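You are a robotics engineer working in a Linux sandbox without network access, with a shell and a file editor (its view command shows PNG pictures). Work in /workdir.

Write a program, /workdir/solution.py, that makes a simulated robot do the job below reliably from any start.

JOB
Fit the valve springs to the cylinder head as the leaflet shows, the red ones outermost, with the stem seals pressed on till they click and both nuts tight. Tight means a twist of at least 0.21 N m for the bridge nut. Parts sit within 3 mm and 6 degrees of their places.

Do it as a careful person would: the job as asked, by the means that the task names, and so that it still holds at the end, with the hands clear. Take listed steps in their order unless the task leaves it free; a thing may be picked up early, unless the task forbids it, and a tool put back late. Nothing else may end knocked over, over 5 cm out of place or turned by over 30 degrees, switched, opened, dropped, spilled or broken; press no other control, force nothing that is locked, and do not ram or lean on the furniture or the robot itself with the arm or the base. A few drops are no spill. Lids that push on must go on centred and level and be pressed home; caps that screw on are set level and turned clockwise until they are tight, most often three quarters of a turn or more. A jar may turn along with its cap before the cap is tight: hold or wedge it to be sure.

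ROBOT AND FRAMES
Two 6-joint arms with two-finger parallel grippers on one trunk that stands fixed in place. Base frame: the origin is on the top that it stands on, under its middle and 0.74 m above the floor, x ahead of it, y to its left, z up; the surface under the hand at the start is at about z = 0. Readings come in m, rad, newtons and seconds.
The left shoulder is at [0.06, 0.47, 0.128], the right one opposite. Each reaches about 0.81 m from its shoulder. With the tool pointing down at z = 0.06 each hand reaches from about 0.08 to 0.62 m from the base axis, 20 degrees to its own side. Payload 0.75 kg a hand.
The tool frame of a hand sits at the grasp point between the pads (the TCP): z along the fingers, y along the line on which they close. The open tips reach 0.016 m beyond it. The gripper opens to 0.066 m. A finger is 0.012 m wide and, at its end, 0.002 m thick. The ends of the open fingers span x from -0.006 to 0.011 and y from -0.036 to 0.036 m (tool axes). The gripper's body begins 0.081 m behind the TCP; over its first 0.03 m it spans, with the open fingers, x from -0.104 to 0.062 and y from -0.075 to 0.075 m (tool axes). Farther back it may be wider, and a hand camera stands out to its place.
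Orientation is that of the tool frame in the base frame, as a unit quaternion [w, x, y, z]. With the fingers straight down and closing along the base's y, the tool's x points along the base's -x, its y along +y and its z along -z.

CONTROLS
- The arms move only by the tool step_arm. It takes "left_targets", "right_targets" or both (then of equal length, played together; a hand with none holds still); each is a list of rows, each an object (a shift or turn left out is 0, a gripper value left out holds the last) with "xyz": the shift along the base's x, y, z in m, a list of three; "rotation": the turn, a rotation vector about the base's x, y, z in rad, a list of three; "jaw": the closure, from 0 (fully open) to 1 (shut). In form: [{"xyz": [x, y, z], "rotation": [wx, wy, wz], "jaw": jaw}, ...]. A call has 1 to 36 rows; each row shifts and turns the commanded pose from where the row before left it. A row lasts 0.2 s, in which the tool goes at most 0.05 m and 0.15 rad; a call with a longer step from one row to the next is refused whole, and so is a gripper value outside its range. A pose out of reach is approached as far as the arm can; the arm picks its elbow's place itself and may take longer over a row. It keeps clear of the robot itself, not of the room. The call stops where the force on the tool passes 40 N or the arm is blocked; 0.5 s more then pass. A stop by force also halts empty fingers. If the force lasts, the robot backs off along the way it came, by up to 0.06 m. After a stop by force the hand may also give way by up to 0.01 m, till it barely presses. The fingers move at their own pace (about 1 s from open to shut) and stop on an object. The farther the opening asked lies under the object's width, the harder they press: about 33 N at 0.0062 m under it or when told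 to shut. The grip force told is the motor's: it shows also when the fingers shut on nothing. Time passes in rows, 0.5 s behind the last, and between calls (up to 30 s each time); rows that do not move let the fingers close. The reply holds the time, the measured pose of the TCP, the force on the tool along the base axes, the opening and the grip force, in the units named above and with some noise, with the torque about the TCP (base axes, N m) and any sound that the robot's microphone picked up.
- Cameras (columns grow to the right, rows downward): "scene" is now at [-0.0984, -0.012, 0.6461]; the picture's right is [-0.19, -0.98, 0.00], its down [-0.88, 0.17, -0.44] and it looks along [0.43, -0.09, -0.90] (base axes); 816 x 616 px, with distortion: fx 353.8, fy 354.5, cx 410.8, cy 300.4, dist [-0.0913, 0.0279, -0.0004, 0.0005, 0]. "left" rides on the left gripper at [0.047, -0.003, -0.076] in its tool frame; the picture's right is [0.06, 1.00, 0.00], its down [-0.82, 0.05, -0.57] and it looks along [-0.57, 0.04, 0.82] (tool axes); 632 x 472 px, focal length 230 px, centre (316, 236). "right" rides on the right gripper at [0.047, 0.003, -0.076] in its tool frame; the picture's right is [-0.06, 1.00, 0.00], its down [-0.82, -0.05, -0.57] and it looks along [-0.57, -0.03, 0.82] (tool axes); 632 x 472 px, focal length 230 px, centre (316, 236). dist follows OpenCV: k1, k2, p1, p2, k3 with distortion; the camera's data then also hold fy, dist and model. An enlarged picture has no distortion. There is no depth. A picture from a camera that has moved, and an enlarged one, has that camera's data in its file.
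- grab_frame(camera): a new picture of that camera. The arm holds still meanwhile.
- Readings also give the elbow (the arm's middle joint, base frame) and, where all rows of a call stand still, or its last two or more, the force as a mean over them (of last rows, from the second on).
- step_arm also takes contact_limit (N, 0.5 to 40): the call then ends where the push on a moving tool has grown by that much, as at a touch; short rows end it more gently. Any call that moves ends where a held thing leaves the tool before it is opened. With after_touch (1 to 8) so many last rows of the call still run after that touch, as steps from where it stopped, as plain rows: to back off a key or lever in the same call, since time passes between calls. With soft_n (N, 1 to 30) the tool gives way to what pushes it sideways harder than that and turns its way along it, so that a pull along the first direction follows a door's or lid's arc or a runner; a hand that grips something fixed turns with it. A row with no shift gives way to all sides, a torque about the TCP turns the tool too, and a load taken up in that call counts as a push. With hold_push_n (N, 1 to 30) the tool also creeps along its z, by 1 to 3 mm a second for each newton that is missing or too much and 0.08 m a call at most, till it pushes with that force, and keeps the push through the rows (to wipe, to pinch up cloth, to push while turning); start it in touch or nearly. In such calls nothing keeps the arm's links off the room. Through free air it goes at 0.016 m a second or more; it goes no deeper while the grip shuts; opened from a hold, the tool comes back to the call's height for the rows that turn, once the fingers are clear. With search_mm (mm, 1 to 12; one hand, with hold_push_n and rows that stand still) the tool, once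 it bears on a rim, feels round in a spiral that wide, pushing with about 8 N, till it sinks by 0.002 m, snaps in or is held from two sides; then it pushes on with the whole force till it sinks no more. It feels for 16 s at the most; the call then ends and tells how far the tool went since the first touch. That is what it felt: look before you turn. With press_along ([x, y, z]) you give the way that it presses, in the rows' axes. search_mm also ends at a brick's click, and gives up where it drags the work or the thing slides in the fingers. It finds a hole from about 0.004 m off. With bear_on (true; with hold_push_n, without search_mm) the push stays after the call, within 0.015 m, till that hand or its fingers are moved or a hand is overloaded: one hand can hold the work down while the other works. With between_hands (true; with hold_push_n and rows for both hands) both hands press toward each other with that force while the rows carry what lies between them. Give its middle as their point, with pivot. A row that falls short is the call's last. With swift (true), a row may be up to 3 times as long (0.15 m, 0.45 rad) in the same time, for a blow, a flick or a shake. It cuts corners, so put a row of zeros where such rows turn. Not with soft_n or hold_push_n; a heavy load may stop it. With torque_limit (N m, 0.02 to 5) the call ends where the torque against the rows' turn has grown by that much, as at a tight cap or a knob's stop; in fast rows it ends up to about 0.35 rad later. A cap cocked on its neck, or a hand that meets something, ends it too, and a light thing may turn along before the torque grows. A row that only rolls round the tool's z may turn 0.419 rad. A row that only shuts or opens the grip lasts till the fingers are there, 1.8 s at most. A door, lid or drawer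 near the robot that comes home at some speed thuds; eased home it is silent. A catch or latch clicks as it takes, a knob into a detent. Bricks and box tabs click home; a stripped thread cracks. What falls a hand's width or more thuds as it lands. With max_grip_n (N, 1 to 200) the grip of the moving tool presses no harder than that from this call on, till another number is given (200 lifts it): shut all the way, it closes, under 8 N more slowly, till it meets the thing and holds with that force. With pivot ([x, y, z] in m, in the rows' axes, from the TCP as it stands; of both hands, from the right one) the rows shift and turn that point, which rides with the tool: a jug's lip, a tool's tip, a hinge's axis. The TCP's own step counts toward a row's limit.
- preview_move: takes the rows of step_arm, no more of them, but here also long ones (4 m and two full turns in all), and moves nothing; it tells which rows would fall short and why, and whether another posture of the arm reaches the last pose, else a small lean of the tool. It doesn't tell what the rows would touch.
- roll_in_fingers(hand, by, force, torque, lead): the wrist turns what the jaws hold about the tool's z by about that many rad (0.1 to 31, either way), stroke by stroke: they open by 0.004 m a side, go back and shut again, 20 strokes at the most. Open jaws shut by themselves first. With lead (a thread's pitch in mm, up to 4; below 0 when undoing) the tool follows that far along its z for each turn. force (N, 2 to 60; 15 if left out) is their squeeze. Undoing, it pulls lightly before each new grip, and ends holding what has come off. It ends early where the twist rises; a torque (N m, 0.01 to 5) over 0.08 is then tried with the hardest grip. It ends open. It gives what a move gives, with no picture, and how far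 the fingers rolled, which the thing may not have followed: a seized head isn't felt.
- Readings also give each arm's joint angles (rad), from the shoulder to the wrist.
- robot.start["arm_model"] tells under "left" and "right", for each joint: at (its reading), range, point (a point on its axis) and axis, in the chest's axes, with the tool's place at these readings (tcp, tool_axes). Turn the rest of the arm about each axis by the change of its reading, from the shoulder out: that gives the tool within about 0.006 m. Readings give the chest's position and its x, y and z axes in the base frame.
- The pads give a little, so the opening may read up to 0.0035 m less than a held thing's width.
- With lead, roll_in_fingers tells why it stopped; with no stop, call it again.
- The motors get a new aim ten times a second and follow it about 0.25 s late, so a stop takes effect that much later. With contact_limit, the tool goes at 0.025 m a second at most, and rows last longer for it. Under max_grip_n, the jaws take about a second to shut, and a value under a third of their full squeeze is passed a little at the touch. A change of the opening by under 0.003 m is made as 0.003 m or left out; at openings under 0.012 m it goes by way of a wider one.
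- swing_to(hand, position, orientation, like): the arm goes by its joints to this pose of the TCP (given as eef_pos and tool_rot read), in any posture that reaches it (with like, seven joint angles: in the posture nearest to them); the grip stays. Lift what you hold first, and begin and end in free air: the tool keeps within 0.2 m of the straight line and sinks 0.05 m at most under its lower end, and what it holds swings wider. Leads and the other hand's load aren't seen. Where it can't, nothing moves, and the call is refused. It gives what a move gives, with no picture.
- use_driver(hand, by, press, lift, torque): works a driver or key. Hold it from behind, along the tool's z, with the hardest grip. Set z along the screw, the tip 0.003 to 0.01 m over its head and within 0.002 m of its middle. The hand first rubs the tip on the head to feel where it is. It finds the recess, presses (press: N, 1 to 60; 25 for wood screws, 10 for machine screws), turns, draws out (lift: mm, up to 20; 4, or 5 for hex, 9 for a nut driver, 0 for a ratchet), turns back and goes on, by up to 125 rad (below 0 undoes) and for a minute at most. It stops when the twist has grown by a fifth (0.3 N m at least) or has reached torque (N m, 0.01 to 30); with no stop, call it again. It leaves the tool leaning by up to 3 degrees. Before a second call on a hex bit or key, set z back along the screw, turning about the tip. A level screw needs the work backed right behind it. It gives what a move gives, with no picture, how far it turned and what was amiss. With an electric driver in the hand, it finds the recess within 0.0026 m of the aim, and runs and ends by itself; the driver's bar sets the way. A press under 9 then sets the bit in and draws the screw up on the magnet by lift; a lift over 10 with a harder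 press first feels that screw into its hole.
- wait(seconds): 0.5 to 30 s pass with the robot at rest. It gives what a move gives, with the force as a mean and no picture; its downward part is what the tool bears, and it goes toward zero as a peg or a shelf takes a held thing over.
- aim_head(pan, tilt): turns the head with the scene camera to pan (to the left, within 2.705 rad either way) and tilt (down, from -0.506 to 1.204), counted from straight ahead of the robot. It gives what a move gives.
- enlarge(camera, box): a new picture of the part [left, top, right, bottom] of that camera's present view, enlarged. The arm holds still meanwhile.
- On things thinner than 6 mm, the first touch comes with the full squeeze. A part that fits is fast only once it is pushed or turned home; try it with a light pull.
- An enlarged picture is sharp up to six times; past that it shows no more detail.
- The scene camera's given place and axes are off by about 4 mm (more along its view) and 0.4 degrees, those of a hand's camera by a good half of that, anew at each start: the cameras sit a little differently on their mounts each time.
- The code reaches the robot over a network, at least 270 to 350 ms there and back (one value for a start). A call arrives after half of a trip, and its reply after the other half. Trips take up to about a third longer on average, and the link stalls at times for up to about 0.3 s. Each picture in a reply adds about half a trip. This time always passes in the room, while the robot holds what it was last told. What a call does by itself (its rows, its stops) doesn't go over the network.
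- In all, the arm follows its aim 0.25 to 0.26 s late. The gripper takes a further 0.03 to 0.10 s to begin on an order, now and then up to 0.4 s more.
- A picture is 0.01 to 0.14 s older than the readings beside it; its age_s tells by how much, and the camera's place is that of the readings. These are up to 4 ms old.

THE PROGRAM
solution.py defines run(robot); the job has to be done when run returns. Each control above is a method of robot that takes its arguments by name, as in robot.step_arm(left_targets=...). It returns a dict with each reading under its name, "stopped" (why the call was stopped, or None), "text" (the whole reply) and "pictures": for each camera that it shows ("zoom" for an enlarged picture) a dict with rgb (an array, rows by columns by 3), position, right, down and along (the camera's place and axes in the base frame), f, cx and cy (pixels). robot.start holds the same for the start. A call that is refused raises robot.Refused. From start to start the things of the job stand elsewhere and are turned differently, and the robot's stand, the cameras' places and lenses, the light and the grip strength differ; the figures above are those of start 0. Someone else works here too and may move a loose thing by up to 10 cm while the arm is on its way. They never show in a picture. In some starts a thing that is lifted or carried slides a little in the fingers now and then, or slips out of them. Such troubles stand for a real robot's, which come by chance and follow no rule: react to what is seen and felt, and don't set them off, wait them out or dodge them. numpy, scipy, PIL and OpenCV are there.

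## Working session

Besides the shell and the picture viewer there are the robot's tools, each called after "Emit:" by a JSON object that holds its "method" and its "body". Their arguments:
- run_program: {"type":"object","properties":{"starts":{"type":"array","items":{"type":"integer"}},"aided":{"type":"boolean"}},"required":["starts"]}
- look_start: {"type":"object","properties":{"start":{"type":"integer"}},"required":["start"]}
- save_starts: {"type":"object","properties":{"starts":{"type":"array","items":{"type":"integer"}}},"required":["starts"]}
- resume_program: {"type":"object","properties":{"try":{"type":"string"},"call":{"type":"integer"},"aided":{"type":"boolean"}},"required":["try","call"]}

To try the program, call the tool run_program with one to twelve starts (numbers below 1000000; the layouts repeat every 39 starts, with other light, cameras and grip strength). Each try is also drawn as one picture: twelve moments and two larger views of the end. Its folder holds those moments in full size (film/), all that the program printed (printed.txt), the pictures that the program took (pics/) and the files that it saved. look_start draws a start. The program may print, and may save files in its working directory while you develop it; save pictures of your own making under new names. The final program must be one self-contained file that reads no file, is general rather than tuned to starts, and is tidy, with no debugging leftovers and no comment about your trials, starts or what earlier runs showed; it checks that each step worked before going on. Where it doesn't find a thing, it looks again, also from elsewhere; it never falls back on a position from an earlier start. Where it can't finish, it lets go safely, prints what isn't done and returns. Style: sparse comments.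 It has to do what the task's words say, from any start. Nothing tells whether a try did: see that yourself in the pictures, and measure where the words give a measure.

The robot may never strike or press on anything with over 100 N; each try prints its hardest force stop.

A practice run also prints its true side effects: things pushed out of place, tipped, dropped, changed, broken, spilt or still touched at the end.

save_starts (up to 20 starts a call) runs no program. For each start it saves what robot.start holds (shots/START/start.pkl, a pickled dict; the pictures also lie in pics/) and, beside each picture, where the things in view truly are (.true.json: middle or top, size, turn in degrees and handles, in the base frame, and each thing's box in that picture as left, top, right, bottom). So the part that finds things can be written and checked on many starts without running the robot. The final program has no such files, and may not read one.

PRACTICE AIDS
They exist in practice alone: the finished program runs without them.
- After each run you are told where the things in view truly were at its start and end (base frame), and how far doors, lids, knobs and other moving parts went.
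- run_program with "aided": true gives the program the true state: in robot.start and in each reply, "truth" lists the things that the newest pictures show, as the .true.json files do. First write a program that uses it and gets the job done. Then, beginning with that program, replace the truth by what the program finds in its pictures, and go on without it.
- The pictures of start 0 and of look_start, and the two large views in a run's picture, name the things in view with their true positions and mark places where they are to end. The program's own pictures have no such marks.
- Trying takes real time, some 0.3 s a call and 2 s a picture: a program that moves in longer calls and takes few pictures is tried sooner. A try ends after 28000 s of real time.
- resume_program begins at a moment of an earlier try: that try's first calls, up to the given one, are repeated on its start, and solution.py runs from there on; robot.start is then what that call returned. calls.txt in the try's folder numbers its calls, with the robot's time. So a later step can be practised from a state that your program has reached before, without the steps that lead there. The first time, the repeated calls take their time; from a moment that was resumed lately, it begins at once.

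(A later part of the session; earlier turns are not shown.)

```bash
cd /workdir && ls -la . src && wc -l src/*.py && cat src/a_geom.py src/b_vision.py
```

```text
.:
total 80
drwxr-xr-x  8 agent agent 4096 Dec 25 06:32 .
drwxr-xr-x 22 root  root  4096 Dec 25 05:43 ..
-rw-r--r--  1 agent agent  926 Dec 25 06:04 an1.py
-rw-r--r--  1 agent agent  482 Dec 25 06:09 an2.py
-rw-r--r--  1 agent agent 6488 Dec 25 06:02 cal.py
-rw-r--r--  1 agent agent  976 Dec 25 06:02 cal_head.py
-rw-r--r--  1 agent agent 2860 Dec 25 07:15 dv.py
-rw-r--r--  1 agent agent 1229 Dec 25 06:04 kin.py
-rw-r--r--  1 agent agent  629 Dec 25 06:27 lg.py
-rw-r--r--  1 agent agent 1105 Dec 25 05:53 mont.py
drwxr-xr-x  2 agent agent 4096 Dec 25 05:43 pics
-rwxr-xr-x  1 agent agent  116 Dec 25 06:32 py
drwxr-xr-x 28 agent agent 4096 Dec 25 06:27 runs
drwxr-xr-x 42 agent agent 4096 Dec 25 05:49 shots
-rw-r--r--  1 agent agent 2700 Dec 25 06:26 solution.py
drwxr-xr-x  2 agent agent 4096 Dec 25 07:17 src
drwxr-xr-x  3 agent agent 4096 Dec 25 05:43 start0
drwxr-xr-x  2 agent agent 4096 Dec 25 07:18 tmp
-rw-r--r--  1 agent agent  251 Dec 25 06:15 truth.py

src:
total 80
drwxr-xr-x 2 agent agent  4096 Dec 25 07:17 .
drwxr-xr-x 8 agent agent  4096 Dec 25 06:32 ..
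-rw-r--r-- 1 agent agent  2236 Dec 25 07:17 a_geom.py
-rw-r--r-- 1 agent agent 17246 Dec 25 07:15 b_vision.py
-rw-r--r-- 1 agent agent  8171 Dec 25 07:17 c_things.py
-rw-r--r-- 1 agent agent  9101 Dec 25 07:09 d_chart.py
-rw-r--r-- 1 agent agent  2257 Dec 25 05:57 dev0.py
-rw-r--r-- 1 agent agent 10742 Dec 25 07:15 e_arm.py
-rw-r--r-- 1 agent agent  9303 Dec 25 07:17 f_plan.py
   94 src/a_geom.py
  364 src/b_vision.py
  177 src/c_things.py
  184 src/d_chart.py
   41 src/dev0.py
  216 src/e_arm.py
  172 src/f_plan.py
 1248 total
"""Fits stem seals, springs, retainers, bridge and nuts to the cylinder head."""
import copy
import itertools
from functools import cache, cached_property

import cv2
import numpy as np
from scipy import ndimage
from scipy.spatial.transform import Rotation

MM = 0.001
DEG = np.pi / 180
EX, EY, UP = np.eye(3)
DOWN = np.diag([-1.0, 1.0, -1.0])


# ---------------------------------------------------------------- geometry

def norm(v):
    return np.linalg.norm(v, axis=-1)


def unit(v):
    return v / (norm(v)[..., None] + 1e-12)


def turn(vector):
    return Rotation.from_rotvec(vector).as_matrix()


def turn_vector(rot):
    return Rotation.from_matrix(rot).as_rotvec()


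def about(axis, angles):
    return turn(np.multiply.outer(angles, axis))


def frame(rot=np.eye(3), pos=(0, 0, 0)):
    pose = np.zeros(np.broadcast_shapes(np.shape(rot)[:-2], np.shape(pos)[:-1]) + (4, 4))
    pose[..., :3, :3], pose[..., :3, 3], pose[..., 3, 3] = rot, pos, 1
    return pose


def inv(pose):
    return np.linalg.inv(pose)


def carry(pose, points):
    if pose.ndim > 2:
        return points @ pose[:, :3, :3].swapaxes(1, 2) + pose[:, None, :3, 3]
    return np.asarray(points) @ pose[:3, :3].T + pose[:3, 3]


def shifted(pose, by):
    return frame(pose[..., :3, :3], pose[..., :3, 3] + by)


def heading(pose):
    return np.arctan2(pose[1, 0], pose[0, 0])


def angle(a, b):
    return np.arccos(np.clip(unit(a) @ unit(b), -1, 1))


def shortest_turn(a, b):
    normal = np.cross(a, b)
    if norm(normal) < 1e-9:
        normal = np.cross(a, (0.6, 0.64, 0.48))
    return turn(unit(normal) * angle(a, b))


def axis_frame(axis, pos):
    return frame(shortest_turn(UP, axis), pos)


def twist(goal, pose):
    """Shift and turn that take pose to goal."""
    return np.r_[goal[:3, 3] - pose[:3, 3], turn_vector(goal[:3, :3] @ pose[:3, :3].T)]


def twisted(pose, by):
    return frame(turn(by[3:]) @ pose[:3, :3], pose[:3, 3] + by[:3])


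def circle(count):
    a = np.arange(count) * 2 * np.pi / count
    return np.c_[np.cos(a), np.sin(a), 0 * a]


def spread(shift, rotation):
    """Information matrix of a pose that is known to within these errors."""
    return np.diag(np.r_[np.ones(3) / shift, np.ones(3) / rotation] ** 2)


# ---------------------------------------------------------------- pictures

# hue, its tolerance and the least saturation
TINTS = {"green": (136, 16, 0.42), "red": (2, 14, 0.35), "blue": (208, 14, 0.52),
         "brass": (52, 22, 0.14), "orange": (27, 11, 0.42)}


class Shot:
    """A picture with its lens and its place in the room."""

    def __init__(self, rgb, f, centre, pose):
        self.rgb, self.f, self.centre, self.pose = rgb, f, np.array(centre), pose
        self.clear = np.ones(rgb.shape[:2], np.uint8)

    @classmethod
    def of(cls, picture):
        axes = Rotation.from_matrix(np.c_[picture["right"], picture["down"], picture["along"]])
        return cls(picture["rgb"], picture["f"], (picture["cx"] - 0.5, picture["cy"] - 0.5),
                   frame(axes.as_matrix(), picture["position"]))

    @property
    def eye(self):
        return self.pose[:3, 3]

    def pixels(self, points):
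        p = (points - self.eye) @ self.pose[:3, :3]
        return p[..., :2] / np.maximum(p[..., 2:], 5 * MM) * self.f + self.centre

    def ray(self, pixel):
        return unit(self.pose[:3, :3] @ np.r_[(pixel - self.centre) / self.f, 1])

    def at_height(self, pixel, z):
        ray = self.ray(pixel)
        return self.eye + ray * (z - self.eye[2]) / ray[2]

    def box(self, points):
        """The smallest part of the picture, of the picture's shape, that shows these points."""
        size = np.array(self.rgb.shape[1::-1])
        pixels = self.pixels(points).clip(0, size)
        half = size / 2 * np.clip((np.ptp(pixels, axis=0) / size).max(), 1 / 6, 0.99)
        middle = ((pixels.min(0) + pixels.max(0)) / 2).clip(half, size - half)
        return np.r_[middle - half, middle + half].clip(0).tolist()

    def hide(self, points, margin=0):
        """Leaves the part of the picture that these points cover out of all fits."""
        hull = cv2.convexHull(self.pixels(points).clip(-2e4, 2e4).round().astype(np.int32))
        cv2.fillConvexPoly(self.clear, hull, 0)
        if margin:
            cv2.polylines(self.clear, [hull], True, 0, 2 * int(margin) + 1)

    def copy(self, masks=True):
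        shot = copy.copy(self)
        shot.clear = self.clear.copy() if masks else np.ones_like(self.clear)
        return shot

    def covered(self, points, margin=0):
        rest = self.copy(masks=False)
        rest.hide(points, margin)
        return self.clear * (1 - rest.clear)

    def redrawn(self, rot, f, centre, size):
        """What another lens at the same spot would show."""
        def lens(f, c):
            return np.array([[f, 0, c[0]], [0, f, c[1]], [0, 0, 1]])

        warp = lens(f, centre) @ rot.T @ self.pose[:3, :3] @ np.linalg.inv(lens(self.f, self.centre))
        rgb = cv2.GaussianBlur(self.rgb, (0, 0), 0.4 * self.f / f) if self.f > 1.3 * f else self.rgb
        shot = Shot(cv2.warpPerspective(rgb, warp, size, borderMode=cv2.BORDER_REPLICATE),
                    f, centre, frame(rot, self.eye))
        shot.clear = cv2.warpPerspective(self.clear, warp, size, flags=cv2.INTER_NEAREST)
        return shot

    def scaled(self, pixel_size):
        k = self.eye[2] / pixel_size / self.f
        return self.redrawn(self.pose[:3, :3], self.f * k, self.centre * k,
                            (int(self.rgb.shape[1] * k), int(self.rgb.shape[0] * k)))

    def facing(self, point, pixel_size, half):
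        rot = shortest_turn(self.pose[:3, 2], point - self.eye) @ self.pose[:3, :3]
        half = int(half / pixel_size)
        return self.redrawn(rot, norm(point - self.eye) / pixel_size, (half, half), (2 * half + 1,) * 2)

    @cached_property
    def slopes(self):
        """The colour gradient's square, and its direction as a doubled angle (0 in grain)."""
        smooth = cv2.GaussianBlur(self.rgb.astype(np.float32), (0, 0), 0.8)
        gx, gy = (cv2.Sobel(smooth, -1, a, 1 - a, scale=1 / 8) for a in (1, 0))
        xx, xy, yy = (np.einsum("ijk,ijk->ij", a, b) for a, b in ((gx, gx), (gx, gy), (gy, gy)))
        power = xx + yy
        grain = 4 * np.median(power[::3, ::3]) + 2
        return np.dstack([power, (xx - yy) / (power + grain), 2 * xy / (power + grain)])

    def tint(self, name):
        hue, width, least = TINTS[name]
        smooth = cv2.GaussianBlur(self.rgb.astype(np.float32), (0, 0), 0.8)
        h, s, _ = cv2.split(cv2.cvtColor(smooth + 5, cv2.COLOR_RGB2HSV))
        off = abs((h - hue + 180) % 360 - 180) / width
        return np.clip(3 - 2 * off, 0, 1) * np.clip((s - least) / 0.12 + 0.5, 0, 1) * self.clear

    def blot(self, name, gap):
        """The patches of this colour, with gaps of so many pixels closed."""
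        disc = cv2.getStructuringElement(cv2.MORPH_ELLIPSE, (int(gap) | 1,) * 2)
        mask = cv2.morphologyEx(self.tint(name), cv2.MORPH_CLOSE, disc) > 0.4
        return ndimage.binary_fill_holes(mask).astype(np.float32)

    def sample(self, layer, pixels):
        u, v = (np.ascontiguousarray(np.atleast_2d(pixels[..., k]), np.float32) for k in (0, 1))
        return cv2.remap(layer, u, v, cv2.INTER_LINEAR)


class Wire:
    """Straight edges, given by their ends in mm."""
    tint = None

    def __init__(self, lines, gap):
        points, tangents = [], []
        for a, b in np.array(lines) * MM:
            count = max(1, round(norm(b - a) / gap))
            points += [a + (b - a) * (k + 0.5) / count for k in range(count)]
            tangents += [unit(b - a)] * count
        self.points, self.tangents = np.array(points), np.array(tangents)

    def edges(self, eye):
        return self.points, self.tangents


class Lathe:
    """A body of revolution about z, given by its outline (radius, height) in mm."""

    def __init__(self, outline, tint=None, gap=1.5 * MM, foot=0):
        self.outline, self.tint, self.gap = (np.array(outline) + (0, foot)) * MM, tint, gap
        self.radius, self.top = self.outline.max(0)
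        self.bottom = self.outline[:, 1].min()
        self.size = np.hypot(self.radius, self.top)
        self.hull = np.vstack([circle(24) * r + UP * z for r, z in self.outline])
        matter = np.zeros(self.cells(self.outline).max(0)[::-1] + 3, np.uint8)
        self.matter = cv2.erode(cv2.fillPoly(matter, [self.cells(self.outline)], 1), np.ones((3, 3)))
        self.views = {}

    def cells(self, outline):
        return ((outline - (0, self.bottom)) * 1e4 + (0, 1)).round().astype(np.int32)

    def holds(self, points):
        col, row = np.moveaxis(self.cells(np.stack([norm(points[..., :2]), points[..., 2]], -1)), -1, 0)
        return self.matter[row.clip(0, len(self.matter) - 1), col.clip(0, self.matter.shape[1] - 1)] > 0

    def shown(self, points, tangents, eye):
        points, tangents = np.vstack(points), np.vstack(tangents)
        rays = points[:, None] + unit(eye - points)[:, None] * (np.linspace(0.09, 1, 36) ** 2 * 0.04)[:, None]
        free = ~self.holds(rays).any(1)
        return points[free], tangents[free]

    def seen_from(self, eye):
        points, tangents = [], []
        for (r, z), (r2, z2) in zip(self.outline, np.roll(self.outline, -1, 0)):
            if r > 0:
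                ring = circle(int(2 * np.pi * r / self.gap))
                points.append(ring * r + UP * z)
                tangents.append(np.cross(UP, ring))
            if r == r2 and z2 > z + self.gap and eye[0] > r > 0:
                heights = np.arange(z + self.gap / 2, z2, self.gap)[:, None]
                for side in (-1, 1):
                    points.append(turn(UP * side * np.arccos(r / eye[0])) @ EX * r + UP * heights)
                    tangents.append(UP + 0 * heights)
        return self.shown(points, tangents, eye)

    def edges(self, eye):
        key = round(angle(eye, UP) / (2 * DEG)), round(np.log(norm(eye)) * 4)
        if key not in self.views:
            self.views[key] = self.seen_from(turn(EY * key[0] * 2 * DEG) @ UP * np.exp(key[1] / 4))
        rot = turn(UP * np.arctan2(eye[1], eye[0]))
        return tuple(a @ rot.T for a in self.views[key])


class Coil(Lathe):
    """A spring: two end rings and the wire between them."""
    RING = [(10.5, 16.9), (12.3, 16.9), (13, 17.6), (13, 19.3), (12.3, 20), (10.5, 20), (9.8, 19.3), (9.8, 17.6)]
    mean, wire, pitch = 11.4 * MM, 1.55 * MM, 7.45 * MM

    def __init__(self, tint):
        super().__init__(self.RING, tint, 2 * MM)

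    def holds(self, points):
        x, y, z = np.moveaxis(points, -1, 0)
        beside = (z - self.pitch * (np.arctan2(y, x) / (2 * np.pi) - 0.5)) % self.pitch - self.pitch / 2
        in_wire = (np.hypot(np.hypot(x, y) - self.mean, beside) < 0.9 * self.wire) & (abs(z) < self.top - self.wire)
        return in_wire | super().holds(np.stack([x, y, abs(z)], -1))

    def edges(self, eye):
        ring = circle(32)
        points = [ring * r + UP * z * end for r, z in self.outline[2:7] for end in (-1, 1)]
        tangents = [np.cross(UP, ring)] * len(points)
        z = np.linspace(-1, 1, 150) * (self.top - 3 * self.wire)
        cos, sin = np.cos(z / self.pitch * 2 * np.pi), np.sin(z / self.pitch * 2 * np.pi)
        core = np.c_[self.mean * cos, self.mean * sin, z]
        along = unit(np.c_[-self.mean * sin, self.mean * cos, 0 * z + self.pitch / (2 * np.pi)])
        aside = unit(np.cross(along, eye - core)) * self.wire
        return self.shown(points + [core + aside, core - aside], tangents + [along, along], eye)


class Outline:
    """The outer contour of a shape."""

    def __init__(self, shape):
        self.shape = shape

    def edges(self, eye):
        points, tangents = self.shape.edges(eye)
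        local = (points - eye) @ shortest_turn(UP, eye)
        outer, _ = rim(local[:, :2] / local[:, 2:])
        return points[outer], tangents[outer]


class Block:
    """A box with upright holes; its half sizes and its holes (y, radius) in mm."""

    def __init__(self, half, holes=(), tint=None, gap=4 * MM):
        self.half, self.tint, self.gap = np.array(half) * MM, tint, gap
        corners = np.array(list(itertools.product((-1, 1), repeat=3)))
        self.hull, self.size = corners * self.half, norm(self.half)
        self.sides = [(a + b, Wire([(a * half, b * half)], gap))
                      for a, b in itertools.combinations(corners, 2) if (a != b).sum() == 1]
        self.holes = [(y * MM, r * MM) for y, r in holes]

    def edges(self, eye):
        found = [wire.edges(eye) for side, wire in self.sides if (side * eye > 2 * self.half).any()]
        for y, r in self.holes:
            ring = circle(int(12 * r / self.gap))
            found.append((ring * r + (0, y, np.sign(eye[2]) * self.half[2]), np.cross(UP, ring)))
        return tuple(np.vstack(column) for column in zip(*found))


class Group:
    """Several shapes, each at its offset."""
    tint = None

    def __init__(self, pieces):
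        self.pieces = pieces

    def edges(self, eye):
        found = [(shape.edges(eye - at), at) for shape, at in self.pieces]
        return np.vstack([e[0] + at for e, at in found]), np.vstack([e[1] for e, _ in found])


def drawn(shot, shape, pose):
    """The shape's edge points in the room, their pixels and their normals in the picture."""
    points, tangents = shape.edges(carry(inv(pose), shot.eye))
    points = carry(pose, points)
    pixels = shot.pixels(points)
    along = unit(shot.pixels(points + 1e-5 * tangents @ pose[:3, :3].T) - pixels)
    return points, pixels, along[:, ::-1] * (-1, 1)


def doubled(normals):
    return np.c_[normals[:, 0] ** 2 - normals[:, 1] ** 2, 2 * normals[:, 0] * normals[:, 1]]


def rim(pixels):
    """Which points lie on the outline, and the way out from each of them."""
    ways = circle(32)[:, :2]
    reach = pixels @ ways.T
    reach -= reach.max(0)
    outer = reach.max(1) > -0.01 * np.ptp(pixels, axis=0).max()
    return outer, ways[reach.argmax(1)[outer]]


def trace(shot, pixels, normals, reach):
    """For each edge point, how far off the picture's edge lies and how plain that is."""
    pace = max(0.5, reach / 10)
    steps = np.arange(-reach - pace, reach + 1.1 * pace, pace)
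    grid = pixels[:, None] + steps[:, None] * normals[:, None]
    slopes = shot.sample(shot.slopes, grid)
    plain = np.einsum("nsk,nk->ns", slopes[..., 1:], doubled(normals))
    power = np.sqrt(slopes[..., 0] * (1 + plain).clip(0))
    before, middle, after = power[:, :-2], power[:, 1:-1], power[:, 2:]
    merit = ((middle >= before) & (middle > after) & (plain[:, 1:-1] > 0.25)) * plain[:, 1:-1] \
        * np.sqrt(middle) * np.exp(-1.5 * (steps[1:-1] / reach) ** 2)
    best = np.arange(len(pixels)), merit.argmax(1)
    bend = np.minimum(before[best] + after[best] - 2 * middle[best], -1e-6)
    offset = steps[1:-1][best[1]] + pace * (0.5 * (before[best] - after[best]) / bend).clip(-1, 1)
    in_view = shot.sample(shot.clear, grid).all(1)
    return offset, plain[:, 1:-1][best] * (merit[best] > 0) * in_view, in_view


def fit(shot, shape, pose, reaches, prior=spread(0.03, 0.6), expected=None):
    """Draws the shape's edges onto those of the picture; gives the pose and its information."""
    expected = pose if expected is None else expected
    for reach in reaches:
        points, pixels, normals = drawn(shot, shape, pose)
        offset, plain, _ = trace(shot, pixels, normals, reach)
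        local = (points - shot.eye) @ shot.pose[:3, :3]
        by_shift = np.c_[normals, -(normals * local[:, :2]).sum(1) / local[:, 2]] * shot.f / local[:, 2:]
        by_shift = by_shift @ shot.pose[:3, :3].T
        slope = np.c_[by_shift, np.cross(points - pose[:3, 3], by_shift)]
        scale, step, pull = max(0.45, reach / 4), np.zeros(6), prior @ twist(expected, pose)
        for ease in (3, 2, 1, 1, 1):
            weight = plain / (1 + ((offset - slope @ step) / (scale * ease)) ** 2)
            weight *= min(1, 30 / (weight.sum() + 1e-9)) / scale ** 2
            information = slope.T @ (slope * weight[:, None])
            step = np.linalg.solve(information + prior, slope.T @ (weight * offset) + pull)
        pose = twisted(pose, step)
    return pose, information


def agreement(shot, shape, pose, reach=1.5):
    """The share of the shape's edges in view that the picture shows, in the direction that fares worst."""
    _, pixels, normals = drawn(shot, shape, pose)
    offset, plain, in_view = trace(shot, pixels, normals, reach)
    weights = (normals @ circle(12)[:6, :2].T) ** 2 * in_view[:, None]
    return ((plain * np.exp(-(offset / reach) ** 2)) @ weights / (weights.sum(0) + 3 + 0.04 * in_view.sum())).min()


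def sweep(shot, shape, poses, span, blur=1.0, level=False):
    """Slides each pose across the picture by up to span pixels; gives (score, pose), best first."""
    ways = cv2.GaussianBlur(shot.slopes[..., 1:] * shot.clear[..., None], (0, 0), blur)
    layers = [ways[..., 0], ways[..., 1]]
    if shape.tint:
        layers.append(cv2.GaussianBlur(shot.blot(shape.tint, 7), (0, 0), blur))
    padded = np.pad(layers, ((0, 0), (2 * span + 1,) * 2, (2 * span + 1,) * 2))
    windows = np.lib.stride_tricks.sliding_window_view(padded, (2 * span + 1,) * 2, (1, 2))
    grid = np.arange(-span, span + 1) / max(span, 1)
    far = 0.05 * (grid[:, None] ** 2 + grid ** 2)

    def summed(layer, pixels, weights):
        u, v = (pixels.round().astype(int) + span + 1).clip(0, np.array(windows.shape[2:0:-1]) - 1).T
        return np.tensordot(weights.astype(np.float32), windows[layer, v, u], 1) / len(weights)

    found = []
    for pose in poses:
        _, pixels, normals = drawn(shot, shape, pose)
        score = sum(summed(k, pixels, doubled(normals)[:, k]) for k in (0, 1)) - far
        if shape.tint:
            outer, out = rim(pixels)
            score += summed(2, np.r_[pixels[outer] - 2 * out, pixels[outer] + 2 * out], np.repeat((3, -3), len(out)))
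        v, u = np.unravel_index(score.argmax(), score.shape)
        here = shot.pixels(pose[:3, 3])
        there = here + (u - span, v - span)
        if level:
            pose = frame(pose[:3, :3], shot.at_height(there, pose[2, 3]))
        else:
            swing = frame(shortest_turn(shot.ray(here), shot.ray(there)))
            pose = shifted(swing @ shifted(pose, -shot.eye), shot.eye)
        found.append((score[v, u], pose))
    return sorted(found, key=lambda item: -item[0])


def explained(shot, shape, pose, hull):
    """The share of the picture's edges within the part's outline that the shape accounts for."""
    _, pixels, normals = drawn(shot, shape, pose)
    stroke = normals[:, ::-1] * (-1, 1) * 0.6 * shape.gap * shot.f / norm(pose[:3, 3] - shot.eye)
    lines = np.ones(shot.clear.shape, np.uint8)
    cv2.polylines(lines, np.stack([pixels - stroke, pixels + stroke], 1).round().astype(np.int32), False, 0)
    weight = shot.slopes[..., 0] ** 0.5 * norm(shot.slopes[..., 1:]) ** 2 * shot.covered(carry(pose, hull), 3)
    near = np.exp(-(cv2.distanceTransform(lines, cv2.DIST_L2, 3) / 2.5) ** 2)
    return (weight * near).sum() / (weight.sum() + 1e-6)


def filled(shot, shape, pose):
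    """How far the shape's outline and the patch of its colour are the same."""
    inside, blot = shot.covered(carry(pose, shape.hull)), shot.blot(shape.tint, 7)
    near = cv2.dilate(inside, np.ones((15, 15)))
    return (blot * inside).sum() / (np.maximum(blot * near, inside).sum() + 1e-6)
```

```bash
cd /workdir && cat src/c_things.py src/d_chart.py
```

```text
# ---------------------------------------------------------------- the things of the job

class Solid:
    """A box (three half sizes in mm) or a drum (radius and half height), for keeping clear of."""

    def __init__(self, half, pose, loose=False):
        self.half, self.pose, self.loose = np.array(half) * MM, pose, loose

    def at(self, pose):
        return Solid(self.half / MM, pose @ self.pose, self.loose)

    def gap(self, points):
        local = carry(inv(self.pose), points)
        if len(self.half) == 2:
            local = np.stack([norm(local[..., :2]), local[..., 2]], -1)
        beyond = abs(local) - self.half
        return norm(beyond.clip(0)) + beyond.max(-1).clip(None, 0)

    @property
    def corners(self):
        if len(self.half) == 2:
            return carry(self.pose, np.vstack([circle(16) * self.half[0] + UP * z * self.half[1] for z in (-1, 1)]))
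        return carry(self.pose, np.array(list(itertools.product((-1, 1), repeat=3))) * self.half)


def standing(half, x=0, y=0, z=0):
    return Solid(half, frame(pos=np.array([x, y, z + half[-1]]) * MM))


def gap_to(solids, points):
    return np.min([points[..., 2]] + [solid.gap(points) for solid in solids], axis=0)


class Fixture:
    """Something that stands level on the table, with its frame at a known height."""

    def __init__(self, name, shape, rough, solids, height=0.0):
        self.name, self.shape, self.rough, self.solids, self.height = name, shape, rough, solids, height


def board(name, half, top, pegs):
    pieces = [(Block(half + (7,)), UP * 7 * MM)]
    pieces += [(Lathe([(0, 14), (r, 14), (r, top), (0, top)], gap=2 * MM), np.array([x, y, 0]) * MM)
               for x, y, r in pegs]
    return Fixture(name, Group(pieces), Group(pieces),
                   [standing(half + (27,), z=-40)] + [standing((r, top / 2), x, y) for x, y, r in pegs])


def cylinder_head():
    post = Lathe([(0, 0), (9.2, 0), (9.2, 1.5), (5.2, 1.5), (5.2, 13.3), (4.8, 13.7), (2.5, 13.7),
                  (2.5, 41.2), (2, 41.7), (0, 41.7)], gap=2 * MM)
    stud = Lathe([(0, 0), (3.9, 0), (3.9, 67.8), (3, 68.7), (0, 68.7)], gap=2 * MM)
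    labels = [[(-36 + 6 * a, y + 9.9 * b, 0.1) for a, b in ((1, 1), (1, -1), (-1, -1), (-1, 1))] for y in STEMS]
    labels = [(corners[k - 1], corners[k]) for corners in labels for k in range(4)]
    deck = [((x, -108, 4), (x, 108, 4)) for x in (-59.7, -53.5, 53.5, 59.7)] \
        + [((-46, y, 0), (46, y, 0)) for y in (-125.1, 125.1)]
    shape = Group([(post, EY * y * MM) for y in STEMS] + [(stud, EY * y * MM) for y in STUDS]
                  + [(Wire(labels, 2 * MM), 0 * EY), (Wire(deck, 4 * MM), 0 * EY)])
    solids = [standing((63, 125, 36), z=-72), standing((75, 140, 27), z=-112)]
    solids += [standing((3.2, 112, 2), x) for x in (-56.6, 56.6)]
    solids += [standing(half, y=y) for y in STEMS for half in ((2.5, 20.85), (5.2, 6.85))]
    solids += [standing((3.9, 34.35), y=y) for y in STUDS]
    return Fixture("head", shape, Wire(labels + deck, 7 * MM), solids, 72 * MM)


def leaflet():
    lean = turn(EY * 27 * DEG)
    lines = [((0, -205, 3), (0, 205, 3))] + [(lean @ (-1.4, y, 8), lean @ (-1.4, y, 120)) for y in (-210, 210)]
    card = Solid((6, 222, 155), frame(lean, lean @ (0.003, 0, 0.152)))
    return Fixture("leaflet", Wire(lines, 4 * MM), Wire(lines, 7 * MM), [card])


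STEMS, STUDS = (75, 25, -25, -75), (113, -113)
HEAD, LEAFLET = cylinder_head(), leaflet()
BOARDS = (board("spring board", (60, 105), 18.5,
                [(x, y, r) for x, r in ((29.6, 8.5), (-33.5, 4.6)) for y in (-78, -26, 26, 78)]),
          board("retainer board", (80, 135), 21.5,
                [(-44.6, y, 3.1) for y in (110, 64, 18, -28)] + [(-51.6, -85, 4), (-1.7, -105, 4)]))
ROBOT = [standing((112, 10), 60, y) for y in (-470, 470)] + [standing((75, 90), 60, y) for y in (-470, 470)] \
    + [standing((45, 200), -10)]


def directions(count):
    k = np.arange(count) + 0.5
    z = 1 - 2 * k / count
    return np.r_[[UP, -UP], np.c_[np.sqrt(1 - z * z)[:, None] * np.c_[np.cos(2.4 * k), np.sin(2.4 * k)], z]]


class Round:
    """A kind of round part; its z points up when it is fitted.

    It is held on its band. Its foot meets the stem or stud at entry and is home at seat, in mm over the deck.
    rests tells for each tilt at which it may be set down how many grips it then still takes.
    """
    either_way = False

    def __init__(self, name, count, outline, tint, band, entry, seat, rests):
        height = max(z for _, z in outline)
        self.entry, self.seat, self.rests = (entry + height / 2) * MM, (seat + height / 2) * MM, rests
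        self.name, self.count, self.band = name, count, (np.array(band) - height / 2) * MM
        self.shape = self.detail = Lathe(outline, tint, (0.6 + height / 16) * MM if height < 20 else 1.5 * MM, -height / 2)
        self.radius, self.top, self.size = self.shape.radius, self.shape.top, self.shape.size
        self.pixel, self.span = self.size / 24, 16 * MM
        self.hull, self.solid = self.shape.hull, Solid((self.radius / MM, height / 2), frame(), True)

    def guesses(self, ray):
        return [shortest_turn(UP, axis) for axis in directions(180) if axis @ ray < 0.1 or not self.either_way]

    def variants(self, view, pose):
        return [fit(view, self.shape, pose, (3, 2, 1.5), spread(0.01, 0.25))[0]]

    def alike(self, a, b):
        return angle(a[:3, 2], b[:3, 2]) < 25 * DEG


class Spring(Round):
    either_way = True

    def __init__(self, tint):
        tube = [(10.5, 0), (12.3, 0), (13, 0.7), (13, 39.3), (12.3, 40), (10.5, 40), (9.8, 39.3), (9.8, 0.7)]
        super().__init__(tint + " spring", 2, tube, tint, (0, 40), 41.7, 0, {0: 1, 90: 1.4})
        self.detail = Coil(tint)

    def variants(self, view, pose):
        spun = [pose @ frame(rot) for rot in about(UP, np.arange(0, 360, 45) * DEG)]
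        return [fit(view, self.detail, p, (2, 1.5, 1.5), spread(0.005, 0.2))[0]
                for _, p in sweep(view, self.detail, spun, 5, 0.6)[:2]]


class Bar:
    """The bridge; its y runs along it."""
    name, count, either_way = "bridge", 1, True
    shape = detail = Block((17, 128, 5), [(y, 7.5) for y in STEMS] + [(y, 4.8) for y in STUDS], "orange")
    radius, top, size, pixel, span = 17 * MM, 5 * MM, shape.size, 1.8 * MM, 0.13
    hull = np.array(list(itertools.product((-17, 0, 17), range(-128, 129, 8), (-5, 5)))) * MM
    solid = Solid((17, 128, 5), frame(), True)
    entry, seat, rests = 73.7 * MM, 50 * MM, {0: 1}

    def guesses(self, ray):
        return about(UP, np.arange(0, 180, 3) * DEG)

    def variants(self, view, pose):
        turns = itertools.product((-5, 0, 5), range(-90, 90, 12), (-1.5, 0, 1.5))
        poses = [pose @ frame(about(UP, c * DEG) @ about(EX, a * DEG) @ about(EY, b * DEG)) for a, b, c in turns]
        return [p for _, p in sweep(view, self.shape, poses, 10, 0.6)[:3]]

    def alike(self, a, b):
        return abs(a[:3, 1] @ b[:3, 1]) > np.cos(4 * DEG)


SEAL = Round("seal", 4, [(6.15, 0), (7.5, 0.2), (7.5, 8.2), (6.4, 8.6), (7.35, 9.1), (7.45, 9.9), (7.45, 11.1),
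                         (7.35, 11.9), (6.25, 13), (4, 13), (3.2, 12.2), (3.2, 9.6), (5.6, 8.6), (5.6, 0.4)],
             "green", (0, 12.5), 41.7, 4, {0: 1, 90: 1.4, 180: 2.6})
RETAINER = Round("retainer", 4, [(4.85, 0), (7.85, 0), (8.95, 1.1), (8.95, 5), (12.9, 5), (13.4, 5.5), (13.4, 9.5),
                                 (12.9, 10), (5.4, 10), (3.96, 8.45), (3.96, 1)], None, (5, 10), 41.7, 35, {0: 1, 40: 1.3, 78: 1.8, 90: 2.4, 180: 3})
NUT = Round("nut", 2, [(4.95, 0), (8.45, 0), (9, 0.55), (9, 5), (14.45, 5), (15, 5.55), (15, 14.45), (14.45, 15),
                       (4.95, 15), (4.35, 14.25), (4.35, 0.75)], "brass", (5, 15), 68.7, 55, {0: 1, 90: 2.2, 180: 3.4})
RED, BLUE, BRIDGE = Spring("red"), Spring("blue"), Bar()


class Part:
    def __init__(self, kind, pose, merit=0.0):
        self.kind, self.pose, self.merit = kind, pose, merit

    @property
    def middle(self):
        return self.pose[:3, 3]

    @property
    def solid(self):
        return self.kind.solid.at(self.pose)

    @property
    def hull(self):
        return carry(self.pose, self.kind.hull)


# ---------------------------------------------------------------- where things and cameras truly are

SHOULDER = {"left": np.array([0.06, 0.47, 0.128]), "right": np.array([0.06, -0.47, 0.128])}
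UPPER_ARM, UPPER_BEND, FOREARM, HAND = 0.30585, 0.19596, 0.3, 0.1997


def forward(side, joints):
    q = np.moveaxis(joints, -1, 0)
    upper = about(UP, q[0]) @ about(EY, q[1] + UPPER_BEND)
    fore = about(UP, q[0]) @ about(EY, q[1] + q[2])
    tool = fore @ about(UP, q[3]) @ about(EY, q[4]) @ about(UP, q[5])
    return frame(tool, SHOULDER[side] + upper[..., 2] * UPPER_ARM + fore[..., 2] * FOREARM + tool[..., 2] * HAND)


def backward(side, pose):
    """Joint angles with the elbow up; out of reach the arm is stretched."""
    x, y, z = np.moveaxis(pose[..., :3, 3] - pose[..., :3, 2] * HAND - SHOULDER[side], -1, 0)
    elbow = np.arccos(((x * x + y * y + z * z - UPPER_ARM ** 2 - FOREARM ** 2) / (2 * UPPER_ARM * FOREARM)).clip(-1, 1))
    lean = np.arctan2(np.hypot(x, y), z) - np.arctan2(FOREARM * np.sin(elbow), UPPER_ARM + FOREARM * np.cos(elbow))
    swing = np.arctan2(y, x)
    w = about(EY, -lean - elbow) @ about(UP, -swing) @ pose[..., :3, :3]
    return np.stack([swing, lean - UPPER_BEND, elbow + UPPER_BEND, np.arctan2(w[..., 1, 2], w[..., 0, 2]),
                     np.arccos(w[..., 2, 2].clip(-1, 1)), np.arctan2(w[..., 2, 1], -w[..., 2, 0])], -1)


class Chart:
    """One running estimate of the joints' offsets, the scene camera's error and the fixtures' places."""

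    def __init__(self):
        offsets = np.array([1, 1, 1, 2, 2, 3]) * DEG
        doubts = {"left": offsets, "right": offsets, "scene": np.repeat((6 * MM, 0.4 * DEG), 3)}
        doubts.update({fixture: (0.03, 0.03, 0.1) for fixture in (HEAD, LEAFLET) + BOARDS})
        ends = np.cumsum([len(doubt) for doubt in doubts.values()])
        self.slots = {key: slice(end - len(doubt), end) for (key, doubt), end in zip(doubts.items(), ends)}
        self.doubt = np.diag(np.concatenate(list(doubts.values())) ** 2)
        self.state = np.zeros(len(self.doubt))
        self.known = []

    def __getitem__(self, key):
        return self.state[self.slots[key]]

    def place(self, fixture):
        x, y, yaw = self[fixture]
        return frame(turn(UP * yaw), (x, y, fixture.height))

    def enter(self, fixture, pose):
        slot = self.slots[fixture]
        self.state[slot] = *pose[:2, 3], heading(pose)
        self.doubt[slot], self.doubt[:, slot] = 0, 0
        self.doubt[slot, slot] = np.diag([0.03, 0.03, 0.1]) ** 2
        self.known += [fixture] * (fixture not in self.known)

    def solids(self):
        return ROBOT + [solid.at(self.place(fixture)) for fixture in self.known for solid in fixture.solids]

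    def learn(self, fixture, camera, seen, information):
        """Takes in a sighting; camera() gives the camera's pose under the present estimate."""
        relative, start = inv(camera()) @ seen, self.state.copy()
        noise = inv(information + spread(0.05, 0.5)) + inv(spread(0.5 * MM, 0.003))

        def miss(state):
            self.state = state
            return twist(camera() @ relative, self.place(fixture))

        state = start
        for _ in range(2):
            error = miss(state)
            slope = np.transpose([(miss(state + 1e-6 * step) - error) / 1e-6 for step in np.eye(len(state))])
            gain = self.doubt @ slope.T @ inv(slope @ self.doubt @ slope.T + noise)
            state = start - gain @ (error + slope @ (start - state))
        self.state, self.doubt = state, self.doubt - gain @ slope @ self.doubt
        self.doubt = (self.doubt + self.doubt.T) / 2

    def loosen(self, side):
        slot = self.slots[side]
        self.doubt[slot, slot] += np.diag([0.5, 0.7, 0.7, 1, 1, 1]) ** 2 * 1e-6


# ---------------------------------------------------------------- finding things

LEVEL = np.diag(1 / np.array([0.03, 0.03, 1e-4, 1e-4, 1e-4, 0.2]) ** 2)


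def from_above(shots, pixel_size):
    """Joins pictures from one spot into a view straight down on the table."""
    eye, total, weight = shots[0].eye, 0, 1e-3
    size = int(1.36 / pixel_size), int(0.7 / pixel_size)
    centre = (0.68 - eye[1]) / pixel_size, (0.68 - eye[0]) / pixel_size
    for shot in shots:
        view = shot.redrawn(np.c_[-EY, -EX, -UP], eye[2] / pixel_size, centre, size)
        share = np.minimum(cv2.distanceTransform(view.clear, cv2.DIST_L2, 3), 60)[..., None]
        total, weight = total + view.rgb * share, weight + share
    view.rgb = (total / weight).astype(np.uint8)
    view.clear = cv2.erode((weight[..., 0] > 0.5).astype(np.uint8), np.ones((9, 9)))
    return view


def locate(view, fixture, around, span):
    """A fixture's place in a view from above, and how well it agrees."""
    coarse, fine = view.scaled(2.2 * MM), view.scaled(0.8 * MM)
    poses = [frame(turn(UP * a * DEG), (*around, fixture.height)) for a in range(-30, 31, 2)]
    found = []
    for _, pose in sweep(coarse, fixture.rough, poses, int(span / 0.0022), 0.8, True)[:3]:
        poses = [pose @ frame(turn(UP * a * DEG)) for a in (-1, 0, 1)]
        pose = sweep(fine, fixture.shape, poses, 14, 1.0, True)[0][1]
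        pose, _ = fit(fine, fixture.shape, pose, (4, 3, 2), LEVEL)
        found.append((agreement(fine, fixture.shape, pose, 2), pose))
    return max(found, key=lambda item: item[0])


def judged(view, close, kind, pose):
    merit = agreement(close, kind.detail, pose) * explained(close, kind.detail, pose, kind.hull)
    return Part(kind, pose, merit * (filled(view, kind.shape, pose) if kind.shape.tint else 1))


def close_up(shot, kind, point):
    native = norm(point - shot.eye) * (unit(point - shot.eye) @ shot.pose[:3, 2]) ** 1.5 / shot.f
    return shot.facing(point, max(kind.radius / 50, kind.size / 300, 0.7 * native), 1.3 * kind.size)


def recognise(shot, kind, poses, span, tries=8):
    """The part that best explains the picture, starting from these poses and up to span beside them."""
    view = shot.facing(np.mean([pose[:3, 3] for pose in poses], 0), kind.pixel, span + 1.3 * kind.size)
    tried, found = [], []
    for _, pose in sweep(view, kind.shape, poses, int(span / kind.pixel), level=span > 0.03):
        if any(kind.alike(pose, other) and norm(view.pixels(pose[:3, 3]) - view.pixels(other[:3, 3])) < 8
               for other in tried):
            continue
        tried.append(pose)
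        close = close_up(shot, kind, pose[:3, 3])
        for variant in kind.variants(view, pose):
            found.append(judged(view, close, kind, fit(close, kind.detail, variant, (5, 4, 3, 2, 1.5), spread(0.006, 0.2))[0]))
        if len(tried) >= tries:
            break
    return max(found, key=lambda part: part.merit * (1.15 if abs(np.sin(2 * angle(part.pose[:3, 2], UP))) < 0.25 else 1))


def rested(part, solids, shifts, doubt):
    """The shift, of those given, that best lets the part lie on what is there."""
    hull = part.hull[::2]
    near = [solid for solid in solids if solid.gap(part.middle) < part.kind.size + norm(shifts).max()]
    gaps = gap_to(near, hull + shifts[:, None]).min(1)
    below = gap_to(near, np.r_[part.middle[:2], hull[:, 2].min()] + shifts)
    return shifts[(abs(gaps) / (0.3 * MM) + below.clip(0) / (2 * MM) + (norm(shifts) / doubt) ** 2).argmin()]


def spot(view, kind):
    """Where in the view a part of this kind most likely lies: by its colour and by edges that run all ways."""
    blur = 0.7 * kind.radius * view.f / view.eye[2]
    ways = view.slopes[..., 1:] * view.clear[..., None]
    both = cv2.GaussianBlur(np.dstack([norm(ways), ways]), (0, 0), blur)
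    mark = both[..., 0] - norm(both[..., 1:])
    if kind.shape.tint:
        blot = view.blot(kind.shape.tint, 7)
        mark *= cv2.GaussianBlur(blot, (0, 0), blur) - cv2.GaussianBlur(blot, (0, 0), 2.5 * blur)
    return np.array(np.unravel_index(mark.argmax(), mark.shape)[::-1]) if mark.max() > 0.02 else None


def lying_about(view, coarse, kind, solids, count):
    """Up to count parts of this kind in a view from above; each is then left out of the coarse view."""
    found, rest = [], coarse.copy()
    for _ in range(count + 5):
        pixel = spot(rest, kind)
        if pixel is None or sum(part.merit > SURE for part in found) >= count:
            break
        line = rest.at_height(pixel, np.arange(0.13, -0.003, -0.002)[:, None])
        point = line[(gap_to(solids, line - UP * kind.top) < 0).argmax()]
        part = recognise(view, kind, [frame(rot, point) for rot in kind.guesses(rest.ray(pixel))], kind.span, 5)
        along = np.arange(-30, 31)[:, None] * MM * unit(part.middle - view.eye)
        part.pose = shifted(part.pose, rested(part, solids, along, 8 * MM))
        rest.hide(point + circle(12) * kind.radius)
        if part.merit > LIKELY and all(norm(part.middle - other.middle) > kind.top for other in found):
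            found.append(part)
            rest.hide(part.hull, 2)
    found = sorted(found, key=lambda part: -part.merit)[:count]
    for part in found:
        coarse.hide(part.hull, 2)
        view.hide(part.hull)
    return found


SURE, LIKELY = 0.18, 0.05
```

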